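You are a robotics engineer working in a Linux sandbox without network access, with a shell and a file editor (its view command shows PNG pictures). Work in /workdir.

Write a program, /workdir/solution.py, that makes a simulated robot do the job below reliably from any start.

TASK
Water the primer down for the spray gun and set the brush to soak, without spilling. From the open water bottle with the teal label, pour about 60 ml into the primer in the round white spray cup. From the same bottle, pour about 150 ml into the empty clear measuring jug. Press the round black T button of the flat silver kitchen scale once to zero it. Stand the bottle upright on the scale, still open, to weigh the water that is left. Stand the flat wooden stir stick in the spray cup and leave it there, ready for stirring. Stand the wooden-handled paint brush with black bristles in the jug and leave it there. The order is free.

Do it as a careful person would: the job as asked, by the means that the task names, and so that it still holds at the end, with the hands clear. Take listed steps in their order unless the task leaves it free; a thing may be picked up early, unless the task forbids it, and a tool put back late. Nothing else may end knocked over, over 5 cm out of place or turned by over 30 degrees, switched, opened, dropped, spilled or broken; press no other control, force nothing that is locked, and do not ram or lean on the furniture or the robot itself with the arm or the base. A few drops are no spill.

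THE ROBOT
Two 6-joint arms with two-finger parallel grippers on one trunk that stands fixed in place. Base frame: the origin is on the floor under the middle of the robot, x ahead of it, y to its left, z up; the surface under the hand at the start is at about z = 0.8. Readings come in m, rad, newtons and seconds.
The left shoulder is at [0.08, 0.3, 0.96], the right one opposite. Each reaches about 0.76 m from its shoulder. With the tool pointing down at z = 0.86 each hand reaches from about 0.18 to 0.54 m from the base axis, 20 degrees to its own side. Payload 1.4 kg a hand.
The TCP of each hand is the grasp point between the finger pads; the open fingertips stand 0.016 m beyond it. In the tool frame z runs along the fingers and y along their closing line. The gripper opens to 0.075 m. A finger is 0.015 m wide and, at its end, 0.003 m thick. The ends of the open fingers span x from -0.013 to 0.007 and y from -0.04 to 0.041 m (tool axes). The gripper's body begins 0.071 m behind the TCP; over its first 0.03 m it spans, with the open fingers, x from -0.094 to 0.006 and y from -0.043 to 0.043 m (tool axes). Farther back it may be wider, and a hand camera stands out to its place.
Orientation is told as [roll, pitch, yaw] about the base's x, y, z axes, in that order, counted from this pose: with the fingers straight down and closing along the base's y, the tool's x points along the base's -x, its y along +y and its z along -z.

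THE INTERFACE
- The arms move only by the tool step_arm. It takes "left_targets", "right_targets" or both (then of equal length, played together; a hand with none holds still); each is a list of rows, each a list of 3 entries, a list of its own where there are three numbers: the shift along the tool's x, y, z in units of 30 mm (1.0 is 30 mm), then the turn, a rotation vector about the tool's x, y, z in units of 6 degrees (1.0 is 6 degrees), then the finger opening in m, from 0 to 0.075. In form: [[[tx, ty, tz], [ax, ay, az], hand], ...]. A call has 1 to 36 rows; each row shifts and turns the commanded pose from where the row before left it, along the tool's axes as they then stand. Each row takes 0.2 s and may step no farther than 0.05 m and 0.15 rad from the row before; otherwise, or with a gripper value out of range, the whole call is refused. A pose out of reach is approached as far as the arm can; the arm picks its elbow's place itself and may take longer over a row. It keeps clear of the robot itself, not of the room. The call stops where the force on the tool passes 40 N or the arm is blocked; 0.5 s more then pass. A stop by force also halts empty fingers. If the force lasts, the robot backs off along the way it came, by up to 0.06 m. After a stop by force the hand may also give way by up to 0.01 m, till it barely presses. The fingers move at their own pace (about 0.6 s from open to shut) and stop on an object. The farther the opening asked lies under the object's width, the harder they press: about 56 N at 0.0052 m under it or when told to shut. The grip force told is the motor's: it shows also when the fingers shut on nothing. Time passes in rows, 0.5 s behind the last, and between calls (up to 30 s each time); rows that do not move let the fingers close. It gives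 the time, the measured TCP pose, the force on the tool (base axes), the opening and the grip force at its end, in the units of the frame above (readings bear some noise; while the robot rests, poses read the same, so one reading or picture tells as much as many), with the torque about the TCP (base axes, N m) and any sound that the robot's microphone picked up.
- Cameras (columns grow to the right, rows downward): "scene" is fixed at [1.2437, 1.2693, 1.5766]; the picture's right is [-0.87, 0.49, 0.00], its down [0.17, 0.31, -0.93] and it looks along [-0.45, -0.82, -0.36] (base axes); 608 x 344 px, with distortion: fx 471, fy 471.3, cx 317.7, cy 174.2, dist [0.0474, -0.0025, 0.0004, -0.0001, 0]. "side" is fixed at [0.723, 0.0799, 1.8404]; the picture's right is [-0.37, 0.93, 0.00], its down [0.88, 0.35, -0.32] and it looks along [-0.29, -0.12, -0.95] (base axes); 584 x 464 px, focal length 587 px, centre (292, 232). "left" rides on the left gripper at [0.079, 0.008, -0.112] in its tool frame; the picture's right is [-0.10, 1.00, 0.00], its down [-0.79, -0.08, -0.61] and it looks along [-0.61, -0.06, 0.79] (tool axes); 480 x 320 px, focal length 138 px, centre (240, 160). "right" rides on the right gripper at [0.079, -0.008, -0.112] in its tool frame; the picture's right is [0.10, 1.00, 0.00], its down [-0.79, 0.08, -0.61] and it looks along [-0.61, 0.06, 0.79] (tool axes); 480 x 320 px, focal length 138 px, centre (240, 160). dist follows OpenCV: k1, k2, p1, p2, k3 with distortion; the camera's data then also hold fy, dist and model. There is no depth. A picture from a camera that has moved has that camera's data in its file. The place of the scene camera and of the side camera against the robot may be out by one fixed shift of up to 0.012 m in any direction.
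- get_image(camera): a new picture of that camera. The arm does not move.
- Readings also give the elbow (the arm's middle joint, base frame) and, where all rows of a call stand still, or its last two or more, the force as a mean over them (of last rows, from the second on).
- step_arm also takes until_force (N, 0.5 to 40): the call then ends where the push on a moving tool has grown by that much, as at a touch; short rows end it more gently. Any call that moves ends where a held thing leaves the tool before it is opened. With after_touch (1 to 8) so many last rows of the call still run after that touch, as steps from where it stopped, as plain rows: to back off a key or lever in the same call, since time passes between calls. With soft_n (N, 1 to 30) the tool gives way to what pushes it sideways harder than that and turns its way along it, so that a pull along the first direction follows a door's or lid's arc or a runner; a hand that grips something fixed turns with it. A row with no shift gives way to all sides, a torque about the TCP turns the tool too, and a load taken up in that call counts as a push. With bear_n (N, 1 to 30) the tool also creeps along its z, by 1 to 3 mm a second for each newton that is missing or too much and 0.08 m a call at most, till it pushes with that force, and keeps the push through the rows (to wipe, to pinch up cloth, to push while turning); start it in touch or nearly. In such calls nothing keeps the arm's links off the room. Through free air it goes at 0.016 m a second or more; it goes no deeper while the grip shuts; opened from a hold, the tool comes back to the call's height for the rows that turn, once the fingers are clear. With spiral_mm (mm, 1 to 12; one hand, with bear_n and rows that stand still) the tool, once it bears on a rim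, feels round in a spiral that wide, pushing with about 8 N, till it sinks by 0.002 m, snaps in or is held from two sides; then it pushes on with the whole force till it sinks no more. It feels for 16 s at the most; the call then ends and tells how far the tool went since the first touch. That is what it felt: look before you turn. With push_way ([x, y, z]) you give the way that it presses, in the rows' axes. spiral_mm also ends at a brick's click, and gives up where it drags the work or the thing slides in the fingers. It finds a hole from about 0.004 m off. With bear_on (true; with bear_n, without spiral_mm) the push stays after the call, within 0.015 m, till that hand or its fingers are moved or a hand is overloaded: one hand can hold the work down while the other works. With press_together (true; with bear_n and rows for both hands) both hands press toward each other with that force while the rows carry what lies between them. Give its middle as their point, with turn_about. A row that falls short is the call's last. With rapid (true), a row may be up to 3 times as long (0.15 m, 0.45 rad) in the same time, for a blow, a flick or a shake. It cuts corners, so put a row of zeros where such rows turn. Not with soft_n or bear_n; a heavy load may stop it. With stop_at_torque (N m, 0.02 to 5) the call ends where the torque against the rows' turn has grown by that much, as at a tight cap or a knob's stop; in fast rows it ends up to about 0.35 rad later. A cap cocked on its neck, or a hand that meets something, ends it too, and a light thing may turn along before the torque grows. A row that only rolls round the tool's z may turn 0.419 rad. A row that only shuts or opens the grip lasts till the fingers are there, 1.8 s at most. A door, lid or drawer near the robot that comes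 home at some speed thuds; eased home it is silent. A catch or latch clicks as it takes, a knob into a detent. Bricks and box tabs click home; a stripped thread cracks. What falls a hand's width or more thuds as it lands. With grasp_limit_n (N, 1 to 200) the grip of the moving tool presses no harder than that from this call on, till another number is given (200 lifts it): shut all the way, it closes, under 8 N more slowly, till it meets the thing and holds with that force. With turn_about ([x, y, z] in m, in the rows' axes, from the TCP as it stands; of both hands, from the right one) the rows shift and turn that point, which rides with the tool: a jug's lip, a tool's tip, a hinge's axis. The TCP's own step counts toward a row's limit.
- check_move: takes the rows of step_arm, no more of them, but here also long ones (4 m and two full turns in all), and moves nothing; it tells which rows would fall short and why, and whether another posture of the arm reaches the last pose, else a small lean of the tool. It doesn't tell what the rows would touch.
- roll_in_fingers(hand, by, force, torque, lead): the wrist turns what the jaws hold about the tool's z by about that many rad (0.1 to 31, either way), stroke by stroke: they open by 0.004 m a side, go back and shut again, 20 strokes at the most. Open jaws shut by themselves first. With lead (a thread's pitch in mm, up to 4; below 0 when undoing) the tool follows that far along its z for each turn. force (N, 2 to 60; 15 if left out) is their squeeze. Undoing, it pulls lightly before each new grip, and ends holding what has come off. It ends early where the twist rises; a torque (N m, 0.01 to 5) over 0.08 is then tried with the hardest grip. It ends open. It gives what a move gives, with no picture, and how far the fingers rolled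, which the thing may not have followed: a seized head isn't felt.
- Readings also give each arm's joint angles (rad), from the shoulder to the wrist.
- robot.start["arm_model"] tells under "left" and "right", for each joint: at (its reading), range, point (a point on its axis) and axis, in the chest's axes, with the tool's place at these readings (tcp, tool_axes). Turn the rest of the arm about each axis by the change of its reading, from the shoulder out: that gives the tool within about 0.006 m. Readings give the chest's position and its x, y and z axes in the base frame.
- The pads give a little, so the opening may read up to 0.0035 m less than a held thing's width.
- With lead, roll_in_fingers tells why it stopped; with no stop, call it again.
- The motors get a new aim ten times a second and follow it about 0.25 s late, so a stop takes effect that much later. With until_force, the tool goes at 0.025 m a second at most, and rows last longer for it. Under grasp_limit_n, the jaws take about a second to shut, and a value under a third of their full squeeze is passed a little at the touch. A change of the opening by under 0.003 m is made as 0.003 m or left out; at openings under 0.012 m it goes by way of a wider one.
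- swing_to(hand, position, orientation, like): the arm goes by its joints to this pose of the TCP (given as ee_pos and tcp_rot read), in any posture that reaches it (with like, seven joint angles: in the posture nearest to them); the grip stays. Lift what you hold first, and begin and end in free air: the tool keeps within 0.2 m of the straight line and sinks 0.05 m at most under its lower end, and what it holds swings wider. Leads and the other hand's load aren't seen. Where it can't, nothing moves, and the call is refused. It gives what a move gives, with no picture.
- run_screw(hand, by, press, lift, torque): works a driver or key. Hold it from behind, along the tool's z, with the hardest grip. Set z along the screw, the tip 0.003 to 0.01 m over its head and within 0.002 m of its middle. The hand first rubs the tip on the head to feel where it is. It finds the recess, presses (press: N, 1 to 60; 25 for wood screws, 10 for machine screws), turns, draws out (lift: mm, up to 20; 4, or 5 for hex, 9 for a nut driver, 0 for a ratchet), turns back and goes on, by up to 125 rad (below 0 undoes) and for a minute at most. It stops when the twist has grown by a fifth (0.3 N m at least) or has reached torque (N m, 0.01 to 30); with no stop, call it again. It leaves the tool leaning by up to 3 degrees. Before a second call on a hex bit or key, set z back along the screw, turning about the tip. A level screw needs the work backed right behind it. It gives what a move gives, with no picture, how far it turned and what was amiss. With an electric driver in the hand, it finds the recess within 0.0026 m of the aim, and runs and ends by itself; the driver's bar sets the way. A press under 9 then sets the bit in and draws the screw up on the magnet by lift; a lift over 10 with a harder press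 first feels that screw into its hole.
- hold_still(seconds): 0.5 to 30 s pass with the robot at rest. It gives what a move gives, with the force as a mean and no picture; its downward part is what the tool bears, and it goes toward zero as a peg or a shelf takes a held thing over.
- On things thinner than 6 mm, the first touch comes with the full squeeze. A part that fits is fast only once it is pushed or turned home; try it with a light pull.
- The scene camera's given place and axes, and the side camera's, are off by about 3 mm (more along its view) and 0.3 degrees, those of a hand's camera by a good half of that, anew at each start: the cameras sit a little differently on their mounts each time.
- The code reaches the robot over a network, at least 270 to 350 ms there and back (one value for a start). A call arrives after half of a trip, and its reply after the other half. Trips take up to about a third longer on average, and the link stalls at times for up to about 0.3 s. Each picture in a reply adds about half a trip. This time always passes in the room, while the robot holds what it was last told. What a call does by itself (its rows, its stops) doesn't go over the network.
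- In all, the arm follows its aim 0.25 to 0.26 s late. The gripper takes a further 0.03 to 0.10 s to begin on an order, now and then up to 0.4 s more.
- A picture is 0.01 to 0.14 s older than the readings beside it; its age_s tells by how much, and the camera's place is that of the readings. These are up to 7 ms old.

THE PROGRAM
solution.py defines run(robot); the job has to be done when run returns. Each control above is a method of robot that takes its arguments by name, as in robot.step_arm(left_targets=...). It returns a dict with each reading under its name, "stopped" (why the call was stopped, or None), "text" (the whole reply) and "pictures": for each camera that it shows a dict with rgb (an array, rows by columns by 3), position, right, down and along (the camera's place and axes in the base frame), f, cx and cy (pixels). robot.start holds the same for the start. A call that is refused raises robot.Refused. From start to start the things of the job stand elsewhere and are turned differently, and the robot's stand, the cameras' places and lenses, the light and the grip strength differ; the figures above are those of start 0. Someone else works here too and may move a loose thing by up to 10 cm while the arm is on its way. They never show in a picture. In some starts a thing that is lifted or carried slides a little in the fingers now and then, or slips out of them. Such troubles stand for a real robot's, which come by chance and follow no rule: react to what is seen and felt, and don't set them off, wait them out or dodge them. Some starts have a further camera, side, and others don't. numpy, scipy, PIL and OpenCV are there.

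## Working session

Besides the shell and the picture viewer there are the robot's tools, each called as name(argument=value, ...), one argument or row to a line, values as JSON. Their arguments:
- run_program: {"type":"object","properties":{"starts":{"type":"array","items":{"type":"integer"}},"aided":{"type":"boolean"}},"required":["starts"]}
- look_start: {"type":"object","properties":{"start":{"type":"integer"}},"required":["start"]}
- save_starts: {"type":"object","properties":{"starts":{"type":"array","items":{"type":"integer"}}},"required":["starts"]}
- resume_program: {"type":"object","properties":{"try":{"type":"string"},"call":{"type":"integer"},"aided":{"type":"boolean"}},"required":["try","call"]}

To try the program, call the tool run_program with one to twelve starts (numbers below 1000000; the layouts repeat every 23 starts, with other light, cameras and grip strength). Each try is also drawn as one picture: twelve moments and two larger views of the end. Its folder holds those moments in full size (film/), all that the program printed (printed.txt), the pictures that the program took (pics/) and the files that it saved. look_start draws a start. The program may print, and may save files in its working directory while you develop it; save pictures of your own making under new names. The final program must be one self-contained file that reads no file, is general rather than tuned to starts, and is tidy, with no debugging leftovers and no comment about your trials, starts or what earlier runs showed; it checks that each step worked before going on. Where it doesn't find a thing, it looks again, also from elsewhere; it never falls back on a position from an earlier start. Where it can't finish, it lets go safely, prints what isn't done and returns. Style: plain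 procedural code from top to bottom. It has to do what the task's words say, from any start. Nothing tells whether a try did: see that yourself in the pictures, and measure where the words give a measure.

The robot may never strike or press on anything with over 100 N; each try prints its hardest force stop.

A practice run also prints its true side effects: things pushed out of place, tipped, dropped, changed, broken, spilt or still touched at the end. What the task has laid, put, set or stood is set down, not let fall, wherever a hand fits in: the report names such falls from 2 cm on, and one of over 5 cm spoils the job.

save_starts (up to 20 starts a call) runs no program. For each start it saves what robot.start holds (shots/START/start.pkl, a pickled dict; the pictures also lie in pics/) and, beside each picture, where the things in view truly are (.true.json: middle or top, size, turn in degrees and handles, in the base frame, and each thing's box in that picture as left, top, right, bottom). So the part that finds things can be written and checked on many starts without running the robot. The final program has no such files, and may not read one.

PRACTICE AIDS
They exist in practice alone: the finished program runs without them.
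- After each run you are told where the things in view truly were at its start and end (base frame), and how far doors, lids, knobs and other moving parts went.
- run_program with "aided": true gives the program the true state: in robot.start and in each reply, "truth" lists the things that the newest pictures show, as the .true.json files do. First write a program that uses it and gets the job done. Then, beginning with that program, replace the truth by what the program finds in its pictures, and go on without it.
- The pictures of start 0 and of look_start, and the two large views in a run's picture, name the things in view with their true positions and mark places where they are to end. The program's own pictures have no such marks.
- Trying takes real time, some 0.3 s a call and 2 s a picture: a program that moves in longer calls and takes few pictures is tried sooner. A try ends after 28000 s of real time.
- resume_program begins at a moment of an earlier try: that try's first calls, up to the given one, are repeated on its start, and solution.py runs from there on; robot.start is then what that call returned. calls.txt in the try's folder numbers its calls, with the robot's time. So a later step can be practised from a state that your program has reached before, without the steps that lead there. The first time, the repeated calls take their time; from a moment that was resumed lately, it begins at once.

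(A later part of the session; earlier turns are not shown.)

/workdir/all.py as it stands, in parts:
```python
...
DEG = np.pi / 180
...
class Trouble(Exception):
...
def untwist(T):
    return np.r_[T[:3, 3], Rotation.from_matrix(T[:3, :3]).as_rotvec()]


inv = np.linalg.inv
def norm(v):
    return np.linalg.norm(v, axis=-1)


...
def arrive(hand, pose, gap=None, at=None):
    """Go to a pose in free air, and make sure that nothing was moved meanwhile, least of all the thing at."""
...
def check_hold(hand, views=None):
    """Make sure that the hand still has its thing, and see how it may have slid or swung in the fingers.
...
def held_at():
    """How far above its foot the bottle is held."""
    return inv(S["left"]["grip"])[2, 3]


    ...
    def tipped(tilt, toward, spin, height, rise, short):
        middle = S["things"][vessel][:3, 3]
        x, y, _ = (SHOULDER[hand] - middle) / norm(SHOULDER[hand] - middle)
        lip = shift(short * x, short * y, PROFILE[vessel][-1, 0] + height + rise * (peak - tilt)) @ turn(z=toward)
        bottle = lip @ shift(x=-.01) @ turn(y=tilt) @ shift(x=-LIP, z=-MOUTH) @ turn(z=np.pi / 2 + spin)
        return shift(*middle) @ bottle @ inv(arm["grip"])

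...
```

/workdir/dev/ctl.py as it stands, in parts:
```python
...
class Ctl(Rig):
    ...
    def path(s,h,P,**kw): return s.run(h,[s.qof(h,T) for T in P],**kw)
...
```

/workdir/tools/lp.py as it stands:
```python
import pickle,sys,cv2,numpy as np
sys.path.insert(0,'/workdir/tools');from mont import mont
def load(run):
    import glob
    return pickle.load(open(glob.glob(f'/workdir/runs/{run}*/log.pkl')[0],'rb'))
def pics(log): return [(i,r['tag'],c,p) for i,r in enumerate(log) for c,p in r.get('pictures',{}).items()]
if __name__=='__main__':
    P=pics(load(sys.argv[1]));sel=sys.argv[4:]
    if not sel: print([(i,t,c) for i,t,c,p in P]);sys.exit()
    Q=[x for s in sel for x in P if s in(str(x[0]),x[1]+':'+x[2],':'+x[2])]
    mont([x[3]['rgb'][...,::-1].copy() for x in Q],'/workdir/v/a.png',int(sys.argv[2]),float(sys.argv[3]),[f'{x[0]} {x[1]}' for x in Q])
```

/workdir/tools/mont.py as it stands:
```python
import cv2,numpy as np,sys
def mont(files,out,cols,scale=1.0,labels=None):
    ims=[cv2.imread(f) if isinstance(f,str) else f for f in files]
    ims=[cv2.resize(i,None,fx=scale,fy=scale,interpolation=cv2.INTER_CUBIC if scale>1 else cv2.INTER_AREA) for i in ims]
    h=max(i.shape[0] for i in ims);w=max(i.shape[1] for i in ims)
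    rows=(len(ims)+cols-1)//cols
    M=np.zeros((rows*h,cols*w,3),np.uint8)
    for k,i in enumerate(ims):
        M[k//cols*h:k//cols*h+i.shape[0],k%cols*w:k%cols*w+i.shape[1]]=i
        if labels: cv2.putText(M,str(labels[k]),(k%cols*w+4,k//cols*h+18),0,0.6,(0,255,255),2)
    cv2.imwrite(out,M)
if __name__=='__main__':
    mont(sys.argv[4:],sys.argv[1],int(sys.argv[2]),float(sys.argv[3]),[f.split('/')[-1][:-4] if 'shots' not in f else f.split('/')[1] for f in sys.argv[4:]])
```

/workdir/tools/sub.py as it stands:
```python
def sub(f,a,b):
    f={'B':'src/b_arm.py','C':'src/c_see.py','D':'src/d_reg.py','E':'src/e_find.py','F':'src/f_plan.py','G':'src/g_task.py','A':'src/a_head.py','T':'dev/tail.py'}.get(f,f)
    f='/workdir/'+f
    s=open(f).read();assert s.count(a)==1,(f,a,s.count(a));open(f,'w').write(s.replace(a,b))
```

```bash
cd /workdir && grep -n "> pour cup" runs/064_start5716/out.txt; awk '/> pour cup #14/,/WEIGH/' runs/064_start5716/out.txt | cut -c1-170 | head -36; sed -n 222,237p runs/064_start5719/out.txt | cut -c1-170
```

```text
304:> pour cup #143 t=391.3 real=1556
371:> pour cup #172 t=480.4 real=1928
> pour cup #143 t=391.3 real=1556
 plan [-1.173 -0.172  0.063  0.016  0.   ] cost 4.31
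 plan bent cost 0.49
   l #144 n=43 at [0.456 0.199 0.965] err [-1 -2 -1] [-0.3 -0.3  0.1] op 0.0563 9.6 F [-0.7, 1.9, -1.2]
 survey sca 0.58/99[5 2] cup 0.63/124[ 2 -4] jug 0.41/172 sti 0.67/99[ 3 -3] bru 0.55/107[ 4 -2] 
 fit bottle side145+scene146 q=0.29 w=161 moved [ 3 -4  0] [ 0.   0.5 -0. ] | vs truth [  2 -14   2] tilt 71.8/69
 fit bottle side145+scene146 q=0.29 w=160 moved [ 3 -3  0] [ 0. -0. -0.] | vs truth [  2 -13   2] tilt 71.7/69
 fit bottle side145+scene146 q=0.48 w=159 moved [ -5  12 -10] [  0.  -18.7   0. ] | vs truth [-2 -8 -4] tilt 69.6/69
 fit bottle side145+scene146 q=0.50 w=164 moved [2 2 2] [-0.  -0.7 -0. ] | vs truth [ 0 -6 -2] tilt 69.5/69
 fit bottle side145+scene146 q=0.46 w=167 moved [ 8 -7  0] [  0.  -18.1   0. ] | vs truth [ 3 -6 -2] tilt 69.6/69
 fit bottle side145+scene146 q=0.49 w=165 moved [-2  0  0] [ 0.  -1.2  0. ] | vs truth [ 1 -6 -2] tilt 69.5/69
 fit bottle side145+scene146 q=0.30 w=160 moved [-18  34 -16] [  0.  -17.1   0. ] | vs truth [-5 -7 -3] tilt 69.7/69
 fit bottle side145+scene146 q=0.51 w=162 moved [5 0 0] [-0.  -2.3  0. ] | vs truth [ 0 -7 -3] tilt 69.5/69
 fit bottle side145+scene146 q=0.39 w=174 moved [ 19 -25   8] [  0.  -19.2   0. ] | vs truth [ 5 -4 -1] tilt 69.6/69
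 fit bottle side145+scene146 q=0.50 w=164 moved [-5 -3 -1] [ 0.  -0.4 -0. ] | vs truth [ 0 -7 -2] tilt 69.5/69
   l #147 n=25 at [0.452 0.194 0.989] err [-4 -2 -1] [ 0.2  0.1 -0.2] op 0.0563 9.5 F [-1.2, 2.4, -1.2]
   l #148 n=23 at [0.452 0.193 0.97 ] err [-2 -2 -3] [-0.4 -0.2  0.3] op 0.0563 9.5 F [3.9, -8.0, -2.8]
 POURED ('cup', 41.2)
> stand_bottle scale #149 t=419.0 real=1734
 plan [0.424] cost 0.00
 plan bent cost 0.41
   l #150 n=42 at [0.508 0.285 0.954] err [-5 -1 -7] [ 0.2  0.8 -0. ] op 0.0563 8.7 F [-0.6, -1.5, -1.0]
 survey sca 0.61/90[ 4 -5] cup 0.65/137[ 2 -4] jug 0.41/172 sti 0.74/124[ 3 -4] bru 0.55/107[ 4 -2] 
 fit bottle side151+scene152 q=0.57 w=161 moved [-4  7  0] [-0.   1.4  0. ] | vs truth [ 0 -5  0] tilt 2.2/3
 fit bottle side151+scene152 q=0.54 w=163 moved [-4  7  0] [0. 0. 0.] | vs truth [ 0 -5  0] tilt 0.8/3
 fit bottle side151+scene152 q=0.57 w=161 moved [ -4   7 -11] [ 0.   1.5 -0. ] | vs truth [ 1 -5  1] tilt 2.2/3
 fit bottle side151+scene152 q=0.57 w=161 moved [0 0 0] [ 0. -0. -0.] | vs truth [ 1 -5  1] tilt 2.2/3
 fit bottle side151+scene152 q=0.56 w=161 moved [-4  7 12] [-0.   1.7  0. ] | vs truth [ 0 -6  0] tilt 2.4/3
 fit bottle side151+scene152 q=0.57 w=161 moved [0 0 0] [ 0.  -0.1 -0. ] | vs truth [ 0 -5  1] tilt 2.3/3
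 fit bottle side151+scene152 q=0.34 w=163 moved [  0   7 -15] [-0.   2.1 -0. ] | vs truth [ 4 -6 21] tilt 2.8/3
 fit bottle side151+scene152 q=0.57 w=161 moved [ -4   1 -20] [ 0.  -0.4 -0. ] | vs truth [ 1 -5  1] tilt 2.4/3
 fit bottle side151+scene152 q=0.57 w=160 moved [-3  7 37] [-0.   1.8 -0. ] | vs truth [ 0 -5  1] tilt 2.6/3
 fit bottle side151+scene152 q=0.57 w=161 moved [0 0 0] [ 0.  -0.1  0. ] | vs truth [ 0 -5  1] tilt 2.5/3
   l #153 n=12 at [0.51  0.271 0.905] err [-1  0  3] [ 0.5 -0.9  0.2] op 0.0561 8.2 F [-2.1, 0.7, 2.4]
   l #154 n=5 at [0.51  0.271 0.905] err [-1 -1  3] [ 0.4 -1.2  0.5] op 0.0561 8.1 F [-2.7, 1.2, 2.2]
   l #155 n=1 at [0.51  0.271 0.905] err [-4 -1 -2] [ 0.3 -0.3  0.5] op 0.075 0.0 F [-2.2, 0.2, 1.1]
> pour jug #109 t=288.1 real=983
 plan [-1.321 -0.184  0.064  0.036  0.001] cost 4.68
 plan bent cost 0.46
   l #110 n=38 at [0.502 0.034 0.994] err [ 1 -1 -3] [-0.1 -0.3 -0.2] op 0.0576 10.0 F [-2.5, 3.8, -1.6]
 survey sca 0.61/126[-1 -8] cup 0.44/113>0.44[-4 -6] jug 0.52/108 sti 0.88/112[-1 -6] bru 0.62/79[-2 -5] 
 fit bottle side111+scene112 q=0.33 w=156 moved [ 3 10 -3] [-0.  -6.6  0. ] | vs truth [-4 -9 -5] tilt 68.7/66
 fit bottle side111+scene112 q=0.54 w=144 moved [-2 21 -6] [ -0.  -16.7   0. ] | vs truth [-6 -9 -3] tilt 67.7/66
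 fit bottle side111+scene112 q=0.57 w=148 moved [2 0 0] [0.  1.4 0. ] | vs truth [-3 -9 -3] tilt 67.8/66
 fit bottle side111+scene112 q=0.56 w=151 moved [7 0 2] [ -0.  -14.9   0. ] | vs truth [-3 -8 -3] tilt 67.8/66
 fit bottle side111+scene112 q=0.57 w=151 moved [0 0 0] [-0. -0.  0.] | vs truth [-3 -8 -3] tilt 67.8/66
 fit bottle side111+scene112 q=0.36 w=136 moved [-11  41 -18] [ -0.  -14.3   0. ] | vs truth [ -9 -10  -7] tilt 67.9/66
 fit bottle side111+scene112 q=0.56 w=151 moved [6 1 4] [-0.  -0.7  0. ] | vs truth [-3 -9 -3] tilt 67.8/66
 fit bottle side111+scene112 q=0.43 w=154 moved [ 14 -23  10] [ -0.  -14.2   0. ] | vs truth [-1 -9 -4] tilt 67.9/66
 fit bottle side111+scene112 q=0.57 w=150 moved [-3  1  1] [-0.  -0.7  0. ] | vs truth [-3 -9 -3] tilt 67.8/66
   l #113 n=10 at [0.497 0.023 0.996] err [-1  0 -2] [-0.1 -0.  -0.3] op 0.0576 9.8 F [-3.2, 5.5, -2.3]
 TROUBLE the arm cannot reach there
```

```bash
cd /workdir && cat > tools/a9.py <<'E'
from env import *
import glob
out=[]
for name in sys.argv[1:]:
    L=load(name)
    for i,r in enumerate(L):
        if r['S'].get('pouring') and r['S']['pouring'][1] is None and not (L[i-1]['S'].get('pouring') and L[i-1]['S']['pouring'][1] is None):
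            a,b=L[i-1]['S']['left']['grip'],r['S']['left']['grip']
            j=next(k for k in range(i,len(L)) if L[k]['S'].get('grams')!=r['S']['grams'] or k==len(L)-1)
            d=next((L[k]['S']['pouring'][1] for k in range(i,j+1) if L[k]['S'].get('pouring') and L[k]['S']['pouring'][1]),None)
            out.append((round(norm(untwist(inv(a)@b)[3:])/DEG,1),name,i,d and round(d),r['S']['grams']-L[j]['S']['grams']))
out.sort(reverse=True);print(len(out))
for o in out[:22]:print(o)
E
python tools/a9.py $(cd runs; ls -d 057_* 062_* 064_* 053_*)
```

```text
249
(np.float64(19.4), '064_start5716', 147, 41, 9)
(np.float64(15.2), '064_start5719', 113, 24, 18)
(np.float64(10.2), '053_start5333', 174, 16, 10)
(np.float64(9.2), '053_start5408', 139, 31, 43)
(np.float64(7.6), '053_start5416', 173, 18, 17)
(np.float64(6.3), '062_start5706', 60, 97, 112)
(np.float64(5.5), '064_start5718', 206, 41, 38)
(np.float64(5.3), '057_start5606', 59, 97, 96)
(np.float64(5.1), '064_start5717', 191, 41, 41)
(np.float64(4.7), '064_start5716', 118, 13, 12)
(np.float64(4.7), '057_start6009', 176, 16, 15)
(np.float64(4.6), '057_start5602', 108, 31, 34)
(np.float64(4.4), '064_start5723', 118, 15, 11)
(np.float64(4.3), '062_start5709', 238, 21, 35)
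(np.float64(3.9), '062_start5709', 182, 11, 15)
(np.float64(3.7), '064_start5713', 76, 97, 122)
(np.float64(3.5), '057_start5606', 145, 41, 30)
(np.float64(3.4), '062_start5711', 88, 32, 38)
(np.float64(3.3), '062_start5705', 173, 21, 24)
(np.float64(3.1), '062_start5709', 153, 13, 4)
(np.float64(3.0), '057_start5609', 175, 23, 18)
(np.float64(3.0), '057_start5602', 166, 41, 48)
```

```bash
cd /workdir && python - <<'E'
import sys; sys.path.insert(0,'tools')
from sub import sub
sub('G','''    Nothing is poured from a bottle that has slid far in the fingers.
''','''    Nothing is poured from a bottle that has slid or swung far in the fingers.
''')
sub('G','''    check_hold(hand, arrive(hand, tipped(first, *way), at=vessel))
    if held_at() > .11:
        return
''','''    grip = arm["grip"]
    check_hold(hand, arrive(hand, tipped(first, *way), at=vessel))
    if held_at() > .11 or norm(untwist(inv(grip) @ arm["grip"])[3:]) > 8 * DEG:
        return
''')
E
cat dev/tail.py; cat mk.sh
```

```text
# ================= development logging only =================
import pickle as _pk, os as _os, time as _time, traceback as _tb, copy as _copy
_NAME={'bottle':'water bottle','cup':'spray cup','jug':'measuring jug','scale':'kitchen scale','stick':'stir stick','brush':'paint brush'}
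_L=[];_TR={};_O=open('out.txt','w');_T0=_time.time();_D=[0]
np.set_printoptions(linewidth=200,suppress=True,precision=3)
def _say(*a): print(' '*_D[0]+' '.join(str(x) for x in a),file=_O,flush=True)
def _snap(): return _copy.deepcopy({k:v for k,v in S.items() if k not in('robot','reference','last')})
class _Robot:
    Refused=Exception
    def __init__(s,r):
        s.r=r;s.Refused=r.Refused;s.start=r.start
        if _os.path.exists('/workdir/dev/noside'): s.start={**r.start,'pictures':{k:v for k,v in r.start['pictures'].items() if k!='side'}}
        s.note('start',{},r.start)
    def note(s,k,kw,r):
        for t in r.get('truth',[]): _TR[t['name']]=t
        _L.append({**r,'tag':k,'kw':{a:b for a,b in kw.items() if 'targets' not in a},'S':_snap(),'read':{a:b for a,b in S.get('last',r).items() if a not in('pictures','truth')},'tr':dict(_TR)})
        x=[l for l in r['text'].split('\n') if l and not l.startswith(('t:','left_','right_','chest','left joints allow','right joints allow','taken'))]
        if x and k!='start': _say('!',len(_L)-1,x)
        return r
    def __getattr__(s,k): return lambda **kw:s.note(k,kw,getattr(s.r,k)(**kw))
def _mm(v): return (np.asarray(v)*1e3).round().astype(int)
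def _wrap(name,after=None,indent=False):
    f=globals()[name]
    def g(*a,**k):
        if indent: _say(f'> {name}',*[x if isinstance(x,str) else round(x,3) for x in a if isinstance(x,(str,float))],f'#{len(_L)} t={S.get("last",{}).get("t")} real={_time.time()-_T0:.0f}');_D[0]+=1
        try: r=f(*a,**k)
        except Trouble as e:
            if indent: _say('TROUBLE',e)
            raise
        finally:
            if indent: _D[0]-=1
        if after: after(r,*a,**k)
        return r
    globals()[name]=g
def _cen(name,P): return carry(P,[(0,0,{'bottle':.1,'cup':.06,'jug':.073}.get(name) or THICK[name]/2)])[0]
def _fit(r,views,name,guess,spread,frame=None):
    if name=='all': _say(f'fit all q={r[1]:.2f}');return
    if _Q: _Q[-1].append((name,r));return
    o=f'fit {name} {"+".join(str(v["cam"]) for v in views)} q={r[1]:.2f} w={r[2]:.0f} moved {_mm(_cen(name,r[0])-_cen(name,guess))} {(untwist(inv(guess)@r[0])[3:]/DEG).round(1)}'
    t=_TR.get(_NAME[name])
    if t: o+=f' | vs truth {_mm(_cen(name,r[0])-t["centre"])} tilt {tilt_of(r[0])/DEG:.1f}/{t["tilt"]}'
    _say(o)
_Q=[]
_wrap('fit',_fit)
_survey=survey
def survey(views):
    _Q.append([])
    try: r=_survey(views)
    finally: F=_Q.pop()
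    o='survey'
    for n in SURE:
        f=[x[1] for x in F if x[0]==n]
        if f:
            o+=f' {n[:3]} {f[0][1]:.2f}/{f[0][2]:.0f}'+(f'>{max(x[1] for x in f):.2f}' if len(f)>1 else '')
            t=_TR.get(_NAME[n])
            if t and n in S['things'] and n!='jug': o+=str(_mm(_cen(n,S['things'][n])-t['centre'])[:2])
    _say(o,r or '');return r
def _v(r,camera,picture): r['cam']=f'{camera}{len(_L)-1}'
_wrap('view_of',_v)
_wrap('calibrate',lambda r,h,*a:_say('cal',h,r,_mm(S[h]['offset']),(S[h]['skew'][3:]/DEG).round(1),f'q={_R[0]:.2f}'))
_R=[0]
_wrap('register',lambda r,*a,**k:(_R.__setitem__(0,r[1]),_say('reg',a[0].get('cam'),f'q={r[1]:.2f}',_mm((r[0]-a[0]['T'])[:3,3]),(untwist(r[0]@inv(a[0]['T']))[3:]/DEG).round(1))))
_wrap('cheapest',lambda r,*a,**k:_say('plan',r[0].round(3) if len(r[0])<9 else 'bent',f'cost {r[1]:.2f}'))
def _fol(r,h,path,*a,**k):
    e=tool(h)@inv(target(h))
    _say(f'  {h[0]} #{len(_L)-1} n={len(path)} at',target(h)[:3,3].round(3),'err',_mm(tool(h)[:3,3]-target(h)[:3,3]),(untwist(e)[3:]/DEG).round(1),'op',opening(h),S['last'][h+'_gripper_force'],'F',S['last'][h+'_contact_force'])
_wrap('follow',_fol)
_wrap('read_display',lambda r,*a:_say('display',r))
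_wrap('weigh',lambda r,*a:_say('WEIGH',S['grams'],S['poured'],'bias',round(S.get('bias',0)/DEG,2)))
_wrap('pour',lambda r,*a:_say('POURED',S['pouring']))
if _os.path.exists('/workdir/dev/dry'): zero_scale=share_water=lambda:None
if _os.path.exists('/workdir/dev/wet'): stand_in=lambda *a:None
for _n in ('begin','zero_scale','read_scale','take_bottle','fetch_bottle','stand_bottle','pour','pick','take_flat','stand_in','park','recover','seek','lay','drag','put_back','lookout'):
    if _n in globals(): _wrap(_n,indent=_n!='seek')
_run=run
def run(robot):
    try: _run(_Robot(robot));fixed_views()
    except Exception: _say(_tb.format_exc());print(_tb.format_exc()[-300:])
    finally:
        _say('END',S.get('poured'),S.get('grams'),'t',S['last']['t'],'real',round(_time.time()-_T0),'calls',len(_L));pass
        _pk.dump(_L,open('log.pkl','wb'))
def _restore(robot,name,i):
    import glob
    L=_pk.load(open(glob.glob(f'/workdir/runs/{name}*/log.pkl')[0],'rb'))
    r=next(r for r in L if r['tag']=='get_image');S.clear();S.update(_copy.deepcopy(r['S']));S['last']=r['read']
    c=list(r['pictures'])[0];b=view_of(c,r['pictures'][c])
    S.update(_copy.deepcopy(L[i]['S']));S.update(reference=b,robot=robot,last=robot.start);return L
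if _os.path.exists('/workdir/dev/resume.py'): exec(open('/workdir/dev/resume.py').read())
#!/bin/sh
cd /workdir
if [ "$1" = final ]; then cat src/*.py > solution.py; else cat src/*.py dev/tail.py > solution.py; fi
python -m py_compile solution.py && wc -l solution.py
```

```bash
cd /workdir && touch dev/noside && ./mk.sh && cp -r src /tmp/src_v16
```

```text
1821 solution.py
```

run_program(
  starts=[5724,5725,5726,5727,5728,5729,5730,5731,5732,5733,5734,5735],
  aided=true,
)

```text
start 5724: the program ran to its end; ended at 1072 s after 335 calls; force stops 0; side effects: none; picture: runs/065_start5724/film.png
truly, at the start (base frame, m): kitchen scale tare button middle [0.454, 0.175, 0.819], slid to -0.0 (shut 0.0, open 0.002); water bottle middle [0.721, 0.062, 0.9], turned -7.0 degrees; spray cup middle [0.604, 0.038, 0.86], turned -93.0 degrees; measuring jug middle [0.533, -0.152, 0.872], turned 2.0 degrees; kitchen scale pan top [0.558, 0.23, 0.818], turned -90.0 degrees; stir stick middle [0.38, 0.018, 0.802], turned 91.0 degrees; paint brush middle [0.419, -0.265, 0.808], turned -180.0 degrees; water bottle cap middle [0.41, 0.27, 0.805], turned -90.0 degrees; kitchen scale middle [0.54, 0.23, 0.809], turned -90.0 degrees
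truly, at the end (base frame, m): kitchen scale tare button middle [0.454, 0.175, 0.819], slid to -0.0 (shut 0.0, open 0.002); water bottle middle [0.563, 0.229, 0.917], turned 31.0 degrees; spray cup middle [0.604, 0.038, 0.86], turned -93.0 degrees; measuring jug middle [0.533, -0.152, 0.872], turned 2.0 degrees; kitchen scale pan top [0.558, 0.23, 0.818], turned -90.0 degrees; stir stick middle [0.645, 0.019, 0.937], turned 155.0 degrees; paint brush middle [0.537, -0.16, 0.9], turned 160.0 degrees; water bottle cap middle [0.41, 0.27, 0.805], turned -90.0 degrees; kitchen scale middle [0.54, 0.23, 0.809], turned -90.0 degrees
truly, parts that move: kitchen scale tare button slides from 0 (shut) to 2 (open) mm: -0 at the start, -0 to 2 on the way, -0 at the end
Mishap: the scale is not seen where it was
By the scale, the jug got 152 ml and the cup 60 ml.

start 5725: the program ran to its end; ended at 1138 s after 356 calls; force stops 0; side effects: none; picture: runs/065_start5725/film.png
truly, at the start (base frame, m): kitchen scale tare button middle [0.404, 0.275, 0.819], slid to -0.0 (shut 0.0, open 0.002); water bottle middle [0.77, 0.256, 0.9], turned -134.0 degrees; spray cup middle [0.551, 0.137, 0.86], turned 13.0 degrees; measuring jug middle [0.52, -0.075, 0.872], turned -90.0 degrees; kitchen scale pan top [0.508, 0.33, 0.818], turned -90.0 degrees; stir stick middle [0.362, 0.088, 0.802], turned -65.0 degrees; paint brush middle [0.369, -0.165, 0.808], turned -180.0 degrees; water bottle cap middle [0.36, 0.37, 0.805], turned -90.0 degrees; kitchen scale middle [0.49, 0.33, 0.809], turned -90.0 degrees
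truly, at the end (base frame, m): kitchen scale tare button middle [0.404, 0.275, 0.819], slid to -0.0 (shut 0.0, open 0.002); water bottle middle [0.515, 0.326, 0.918], turned 145.0 degrees; spray cup middle [0.551, 0.137, 0.86], turned 13.0 degrees; measuring jug middle [0.52, -0.075, 0.872], turned -90.0 degrees; kitchen scale pan top [0.508, 0.33, 0.818], turned -90.0 degrees; stir stick middle [0.597, 0.135, 0.938], turned 179.0 degrees; paint brush middle [0.538, -0.05, 0.9], turned -154.0 degrees; water bottle cap middle [0.36, 0.37, 0.805], turned -90.0 degrees; kitchen scale middle [0.49, 0.33, 0.809], turned -90.0 degrees
truly, parts that move: kitchen scale tare button slides from 0 (shut) to 2 (open) mm: -0 at the start, -0 to 2 on the way, -0 at the end
Mishap: the cup is not seen where it was
By the scale, the jug got 146 ml and the cup 68 ml.

start 5726: the program ran to its end; ended at 1510 s after 467 calls; force stops 0; side effects: none; picture: runs/065_start5726/film.png
truly, at the start (base frame, m): kitchen scale tare button middle [0.504, 0.125, 0.819], slid to -0.0 (shut 0.0, open 0.002); water bottle middle [0.765, 0.062, 0.9], turned 140.0 degrees; spray cup middle [0.6, -0.022, 0.859], turned -87.0 degrees; measuring jug middle [0.624, -0.197, 0.872], turned -15.0 degrees; kitchen scale pan top [0.608, 0.18, 0.818], turned -90.0 degrees; stir stick middle [0.469, -0.099, 0.802], turned 77.0 degrees; paint brush middle [0.469, -0.315, 0.808], turned -180.0 degrees; water bottle cap middle [0.46, 0.22, 0.805], turned -90.0 degrees; kitchen scale middle [0.59, 0.18, 0.809], turned -90.0 degrees
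truly, at the end (base frame, m): kitchen scale tare button middle [0.504, 0.125, 0.819], slid to -0.0 (shut 0.0, open 0.002); water bottle middle [0.611, 0.189, 0.917], turned -81.0 degrees; spray cup middle [0.6, -0.022, 0.859], turned -87.0 degrees; measuring jug middle [0.624, -0.197, 0.872], turned -15.0 degrees; kitchen scale pan top [0.608, 0.18, 0.818], turned -90.0 degrees; stir stick middle [0.645, -0.019, 0.937], turned -175.0 degrees; paint brush middle [0.634, -0.163, 0.91], turned -129.0 degrees; water bottle cap middle [0.46, 0.22, 0.805], turned -90.0 degrees
truly, parts that move: kitchen scale tare button slides from 0 (shut) to 2 (open) mm: -0 at the start, -0 to 2 on the way, -0 at the end
Mishap: the cup is not seen where it was
Mishap: the stick has caught on the rim
Mishap: the stick has caught on the rim
Mishap: the stick has caught on the rim
By the scale, the jug got 146 ml and the cup 56 ml.

start 5727: the program ran to its end; ended at 1397 s after 434 calls; force stops 0; side effects: none; picture: runs/065_start5727/film.png
truly, at the start (base frame, m): kitchen scale tare button middle [0.454, 0.125, 0.819], slid to -0.0 (shut 0.0, open 0.002); water bottle middle [0.704, 0.036, 0.9], turned -119.0 degrees; spray cup middle [0.532, 0.006, 0.859], turned -175.0 degrees; measuring jug middle [0.599, -0.176, 0.873], turned 6.0 degrees; kitchen scale pan top [0.558, 0.18, 0.818], turned -90.0 degrees; stir stick middle [0.42, -0.02, 0.802], turned -90.0 degrees; paint brush middle [0.419, -0.315, 0.808], turned -180.0 degrees; water bottle cap middle [0.41, 0.22, 0.805], turned -90.0 degrees; kitchen scale middle [0.54, 0.18, 0.809], turned -90.0 degrees
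truly, at the end (base frame, m): kitchen scale tare button middle [0.454, 0.125, 0.819], slid to -0.0 (shut 0.0, open 0.002); water bottle middle [0.562, 0.18, 0.918], turned -47.0 degrees; spray cup middle [0.532, 0.006, 0.859], turned -175.0 degrees; measuring jug middle [0.6, -0.176, 0.873], turned 7.0 degrees; kitchen scale pan top [0.558, 0.18, 0.818], turned -90.0 degrees; stir stick middle [0.571, 0.028, 0.936], turned -150.0 degrees; paint brush middle [0.599, -0.163, 0.9], turned -132.0 degrees; water bottle cap middle [0.41, 0.22, 0.805], turned -90.0 degrees; kitchen scale middle [0.54, 0.18, 0.809], turned -90.0 degrees
truly, parts that move: kitchen scale tare button slides from 0 (shut) to 2 (open) mm: -0 at the start, -0 to 1.7 on the way, -0 at the end
Mishap: the jug is not seen where it was
Mishap: the scale is not seen where it was
Mishap: the cup is not seen where it was
By the scale, the jug got 146 ml and the cup 71 ml.

start 5728: the program ran to its end; ended at 1121 s after 351 calls; force stops 0; side effects: none; picture: runs/065_start5728/film.png
truly, at the start (base frame, m): kitchen scale tare button middle [0.454, 0.225, 0.819], slid to -0.0 (shut 0.0, open 0.002); water bottle middle [0.723, 0.149, 0.9], turned 26.0 degrees; spray cup middle [0.577, 0.085, 0.86], turned 79.0 degrees; measuring jug middle [0.57, -0.125, 0.872], turned -90.0 degrees; kitchen scale pan top [0.558, 0.28, 0.818], turned -90.0 degrees; stir stick middle [0.388, 0.124, 0.802], turned 92.0 degrees; paint brush middle [0.419, -0.215, 0.808], turned -180.0 degrees; water bottle cap middle [0.41, 0.32, 0.805], turned -90.0 degrees; kitchen scale middle [0.54, 0.28, 0.809], turned -90.0 degrees
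truly, at the end (base frame, m): kitchen scale tare button middle [0.454, 0.225, 0.819], slid to -0.0 (shut 0.0, open 0.002); water bottle middle [0.569, 0.275, 0.918], turned 92.0 degrees; spray cup middle [0.577, 0.085, 0.86], turned 79.0 degrees; measuring jug middle [0.57, -0.124, 0.872], turned -90.0 degrees; kitchen scale pan top [0.558, 0.28, 0.818], turned -90.0 degrees; stir stick middle [0.62, 0.094, 0.936], turned -169.0 degrees; paint brush middle [0.583, -0.092, 0.901], turned -138.0 degrees; water bottle cap middle [0.41, 0.32, 0.805], turned -90.0 degrees; kitchen scale middle [0.54, 0.28, 0.809], turned -90.0 degrees
truly, parts that move: kitchen scale tare button slides from 0 (shut) to 2 (open) mm: -0 at the start, -0 to 2 on the way, -0 at the end
Mishap: the arm was stopped: stopped in row 8 (right hand): the held thing left the tool; the commanded pose is now the measured one
By the scale, the jug got 148 ml and the cup 56 ml.

start 5729: the program ran to its end; ended at 1112 s after 340 calls; force stops 0; side effects: none; picture: runs/065_start5729/film.png
truly, at the start (base frame, m): kitchen scale tare button middle [0.404, 0.225, 0.819], slid to -0.0 (shut 0.0, open 0.002); water bottle middle [0.766, 0.191, 0.9], turned -144.0 degrees; spray cup middle [0.473, 0.073, 0.859], turned -71.0 degrees; measuring jug middle [0.56, -0.134, 0.873], turned 85.0 degrees; kitchen scale pan top [0.508, 0.28, 0.818], turned -90.0 degrees; stir stick middle [0.33, 0.058, 0.802], turned 93.0 degrees; paint brush middle [0.369, -0.215, 0.808], turned -180.0 degrees; water bottle cap middle [0.36, 0.32, 0.805], turned -90.0 degrees; kitchen scale middle [0.49, 0.28, 0.809], turned -90.0 degrees
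truly, at the end (base frame, m): kitchen scale tare button middle [0.404, 0.225, 0.819], slid to -0.0 (shut 0.0, open 0.002); water bottle middle [0.52, 0.277, 0.918], turned 160.0 degrees; spray cup middle [0.473, 0.073, 0.859], turned -70.0 degrees; measuring jug middle [0.569, -0.136, 0.873], turned 82.0 degrees; kitchen scale pan top [0.508, 0.28, 0.818], turned -90.0 degrees; stir stick middle [0.518, 0.074, 0.936], turned -178.0 degrees; paint brush middle [0.587, -0.147, 0.9], turned -170.0 degrees; water bottle cap middle [0.36, 0.32, 0.805], turned -90.0 degrees; kitchen scale middle [0.49, 0.28, 0.809], turned -90.0 degrees
truly, parts that move: kitchen scale tare button slides from 0 (shut) to 2 (open) mm: -0 at the start, -0 to 2 on the way, -0 at the end
Mishap: the brush is not seen where it was
By the scale, the jug got 145 ml and the cup 58 ml.

start 5730: the program ran to its end; ended at 1242 s after 387 calls; force stops 0; side effects: none; picture: runs/065_start5730/film.png
truly, at the start (base frame, m): kitchen scale tare button middle [0.404, 0.175, 0.819], slid to -0.0 (shut 0.0, open 0.002); water bottle middle [0.697, 0.063, 0.9], turned 111.0 degrees; spray cup middle [0.543, 0.034, 0.86], turned -18.0 degrees; measuring jug middle [0.568, -0.154, 0.873], turned 2.0 degrees; kitchen scale pan top [0.508, 0.23, 0.818], turned -90.0 degrees; stir stick middle [0.37, 0.03, 0.802], turned -90.0 degrees; paint brush middle [0.369, -0.265, 0.808], turned -180.0 degrees; water bottle cap middle [0.36, 0.27, 0.805], turned -90.0 degrees; kitchen scale middle [0.49, 0.23, 0.809], turned -90.0 degrees
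truly, at the end (base frame, m): kitchen scale tare button middle [0.404, 0.175, 0.819], slid to -0.0 (shut 0.0, open 0.002); water bottle middle [0.511, 0.229, 0.918], turned 168.0 degrees; spray cup middle [0.543, 0.034, 0.86], turned -18.0 degrees; measuring jug middle [0.569, -0.154, 0.873], turned 2.0 degrees; kitchen scale pan top [0.508, 0.23, 0.818], turned -90.0 degrees; stir stick middle [0.579, 0.058, 0.935], turned -145.0 degrees; paint brush middle [0.568, -0.139, 0.9], turned -130.0 degrees; water bottle cap middle [0.36, 0.27, 0.805], turned -90.0 degrees; kitchen scale middle [0.49, 0.23, 0.809], turned -90.0 degrees
truly, parts that move: kitchen scale tare button slides from 0 (shut) to 2 (open) mm: -0 at the start, -0 to 2 on the way, -0 at the end
Mishap: the jug is not seen where it was
Mishap: the scale is not seen where it was
Mishap: the cup is not seen where it was
By the scale, the jug got 145 ml and the cup 55 ml.

start 5731: the program ran to its end; ended at 1092 s after 335 calls; force stops 0; side effects: none; picture: runs/065_start5731/film.png
truly, at the start (base frame, m): kitchen scale tare button middle [0.404, 0.175, 0.819], slid to -0.0 (shut 0.0, open 0.002); water bottle middle [0.701, 0.051, 0.9], turned -78.0 degrees; spray cup middle [0.539, 0.014, 0.86], turned -108.0 degrees; measuring jug middle [0.532, -0.161, 0.873], turned -179.0 degrees; kitchen scale pan top [0.508, 0.23, 0.818], turned -90.0 degrees; stir stick middle [0.396, -0.037, 0.802], turned 98.0 degrees; paint brush middle [0.369, -0.265, 0.808], turned -180.0 degrees; water bottle cap middle [0.36, 0.27, 0.805], turned -90.0 degrees; kitchen scale middle [0.49, 0.23, 0.809], turned -90.0 degrees
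truly, at the end (base frame, m): kitchen scale tare button middle [0.404, 0.175, 0.819], slid to -0.0 (shut 0.0, open 0.002); water bottle middle [0.51, 0.23, 0.918], turned -98.0 degrees; spray cup middle [0.539, 0.014, 0.86], turned -108.0 degrees; measuring jug middle [0.534, -0.16, 0.873], turned -179.0 degrees; kitchen scale pan top [0.508, 0.23, 0.818], turned -90.0 degrees; stir stick middle [0.584, 0.009, 0.938], turned 174.0 degrees; paint brush middle [0.556, -0.141, 0.9], turned -116.0 degrees; water bottle cap middle [0.36, 0.27, 0.805], turned -90.0 degrees; kitchen scale middle [0.49, 0.23, 0.809], turned -90.0 degrees
truly, parts that move: kitchen scale tare button slides from 0 (shut) to 2 (open) mm: -0 at the start, -0 to 2 on the way, -0 at the end
Mishap: the scale is not seen where it was
By the scale, the jug got 145 ml and the cup 62 ml.

start 5732: the program ran to its end; ended at 1698 s after 465 calls; force stops 0; side effects: spray cup was pushed out of place; picture: runs/065_start5732/film.png
truly, at the start (base frame, m): kitchen scale tare button middle [0.454, 0.175, 0.819], slid to -0.0 (shut 0.0, open 0.002); water bottle middle [0.778, 0.157, 0.9], turned -77.0 degrees; spray cup middle [0.611, 0.016, 0.86], turned -119.0 degrees; measuring jug middle [0.57, -0.175, 0.872], turned -90.0 degrees; kitchen scale pan top [0.558, 0.23, 0.818], turned -90.0 degrees; stir stick middle [0.383, -0.032, 0.802], turned -86.0 degrees; paint brush middle [0.419, -0.265, 0.808], turned -180.0 degrees; water bottle cap middle [0.41, 0.27, 0.805], turned -90.0 degrees; kitchen scale middle [0.54, 0.23, 0.809], turned -90.0 degrees
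truly, at the end (base frame, m): kitchen scale tare button middle [0.453, 0.178, 0.819], slid to -0.0 (shut 0.0, open 0.002); water bottle middle [0.557, 0.232, 0.918], turned -40.0 degrees; spray cup middle [0.47, 0.067, 0.859], turned -147.0 degrees; measuring jug middle [0.57, -0.174, 0.872], turned -90.0 degrees; kitchen scale pan top [0.558, 0.231, 0.818], turned -91.0 degrees; stir stick middle [0.504, 0.093, 0.935], turned -142.0 degrees; paint brush middle [0.583, -0.142, 0.9], turned -136.0 degrees; water bottle cap middle [0.41, 0.27, 0.805], turned -90.0 degrees; kitchen scale middle [0.54, 0.232, 0.809], turned -91.0 degrees
truly, parts that move: kitchen scale tare button slides from 0 (shut) to 2 (open) mm: -0 at the start, -0 to 2 on the way, -0 at the end
Mishap: the jug is not seen where it was
Mishap: the jug is nowhere to be seen
Mishap: the jug is nowhere to be seen
Mishap: the jug has been moved
Mishap: the jug is nowhere to be seen
Mishap: the jug is nowhere to be seen
Mishap: the scale is not seen where it was
Mishap: the cup is not seen where it was
Not done: pouring and weighing the water
By the scale, the jug got 144 ml and the cup 37 ml.

start 5733: the program ran to its end; ended at 1425 s after 422 calls; force stops 0; side effects: none; picture: runs/065_start5733/film.png
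truly, at the start (base frame, m): kitchen scale tare button middle [0.504, 0.225, 0.819], slid to -0.0 (shut 0.0, open 0.002); water bottle middle [0.75, 0.052, 0.9], turned -29.0 degrees; spray cup middle [0.585, 0.085, 0.859], turned 93.0 degrees; measuring jug middle [0.593, -0.089, 0.872], turned -161.0 degrees; kitchen scale pan top [0.608, 0.28, 0.818], turned -90.0 degrees; stir stick middle [0.47, 0.08, 0.802], turned -90.0 degrees; paint brush middle [0.469, -0.215, 0.808], turned -180.0 degrees; water bottle cap middle [0.46, 0.32, 0.805], turned -90.0 degrees; kitchen scale middle [0.59, 0.28, 0.809], turned -90.0 degrees
truly, at the end (base frame, m): kitchen scale tare button middle [0.504, 0.225, 0.819], slid to -0.0 (shut 0.0, open 0.002); water bottle middle [0.611, 0.283, 0.917], turned 67.0 degrees; spray cup middle [0.585, 0.085, 0.859], turned 93.0 degrees; measuring jug middle [0.593, -0.089, 0.872], turned -161.0 degrees; kitchen scale pan top [0.608, 0.28, 0.818], turned -90.0 degrees; stir stick middle [0.627, 0.099, 0.936], turned -163.0 degrees; paint brush middle [0.626, -0.051, 0.91], turned -124.0 degrees; water bottle cap middle [0.46, 0.32, 0.805], turned -90.0 degrees; kitchen scale middle [0.59, 0.28, 0.809], turned -90.0 degrees
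truly, parts that move: kitchen scale tare button slides from 0 (shut) to 2 (open) mm: -0 at the start, -0 to 2 on the way, -0 at the end
Mishap: the scale is not seen where it was
Mishap: the jug is not seen where it was
Mishap: the cup is not seen where it was
By the scale, the jug got 152 ml and the cup 62 ml.

start 5734: the program ran to its end; ended at 1024 s after 307 calls; force stops 0; side effects: none; picture: runs/065_start5734/film.png
truly, at the start (base frame, m): kitchen scale tare button middle [0.354, 0.175, 0.819], slid to -0.0 (shut 0.0, open 0.002); water bottle middle [0.682, 0.081, 0.9], turned -138.0 degrees; spray cup middle [0.469, 0.045, 0.859], turned -4.0 degrees; measuring jug middle [0.462, -0.116, 0.872], turned 176.0 degrees; kitchen scale pan top [0.458, 0.23, 0.818], turned -90.0 degrees; stir stick middle [0.327, -0.027, 0.802], turned -89.0 degrees; paint brush middle [0.319, -0.265, 0.808], turned -180.0 degrees; kitchen scale middle [0.44, 0.23, 0.809], turned -90.0 degrees; water bottle cap middle [0.31, 0.27, 0.805], turned -90.0 degrees; paint can key middle [0.834, 0.271, 0.803], turned -51.0 degrees
truly, at the end (base frame, m): kitchen scale tare button middle [0.354, 0.175, 0.819], slid to -0.0 (shut 0.0, open 0.002); water bottle middle [0.461, 0.232, 0.918], turned -30.0 degrees; spray cup middle [0.469, 0.045, 0.859], turned -4.0 degrees; measuring jug middle [0.462, -0.115, 0.872], turned 176.0 degrees; kitchen scale pan top [0.458, 0.23, 0.818], turned -90.0 degrees; stir stick middle [0.515, 0.042, 0.937], turned 176.0 degrees; paint brush middle [0.481, -0.097, 0.9], turned -102.0 degrees; water bottle cap middle [0.31, 0.27, 0.805], turned -90.0 degrees; kitchen scale middle [0.44, 0.23, 0.809], turned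 -90.0 degrees
truly, parts that move: kitchen scale tare button slides from 0 (shut) to 2 (open) mm: -0 at the start, -0 to 2 on the way, -0 at the end
Mishap: the arm was stopped: it fell short of its way
By the scale, the jug got 144 ml and the cup 57 ml.

start 5735: the program ran to its end; ended at 1027 s after 324 calls; force stops 0; side effects: none; picture: runs/065_start5735/film.png
truly, at the start (base frame, m): kitchen scale tare button middle [0.354, 0.075, 0.819], slid to -0.0 (shut 0.0, open 0.002); water bottle middle [0.688, 0.101, 0.9], turned 180.0 degrees; spray cup middle [0.466, -0.057, 0.859], turned -90.0 degrees; measuring jug middle [0.483, -0.216, 0.872], turned 5.0 degrees; kitchen scale pan top [0.458, 0.13, 0.818], turned -90.0 degrees; stir stick middle [0.277, -0.093, 0.802], turned -96.0 degrees; paint brush middle [0.319, -0.365, 0.808], turned -180.0 degrees; water bottle cap middle [0.31, 0.17, 0.805], turned -90.0 degrees; kitchen scale middle [0.44, 0.13, 0.809], turned -90.0 degrees
truly, at the end (base frame, m): kitchen scale tare button middle [0.354, 0.075, 0.819], slid to -0.0 (shut 0.0, open 0.002); water bottle middle [0.463, 0.139, 0.918], turned 176.0 degrees; spray cup middle [0.466, -0.057, 0.859], turned -90.0 degrees; measuring jug middle [0.483, -0.215, 0.872], turned 5.0 degrees; kitchen scale pan top [0.458, 0.13, 0.818], turned -90.0 degrees; stir stick middle [0.497, -0.059, 0.957], turned 136.0 degrees; paint brush middle [0.471, -0.195, 0.901], turned -107.0 degrees; water bottle cap middle [0.31, 0.17, 0.805], turned -90.0 degrees; kitchen scale middle [0.44, 0.13, 0.809], turned -90.0 degrees
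truly, parts that move: kitchen scale tare button slides from 0 (shut) to 2 (open) mm: -0 at the start, -0 to 2 on the way, -0 at the end
By the scale, the jug got 148 ml and the cup 62 ml.
```

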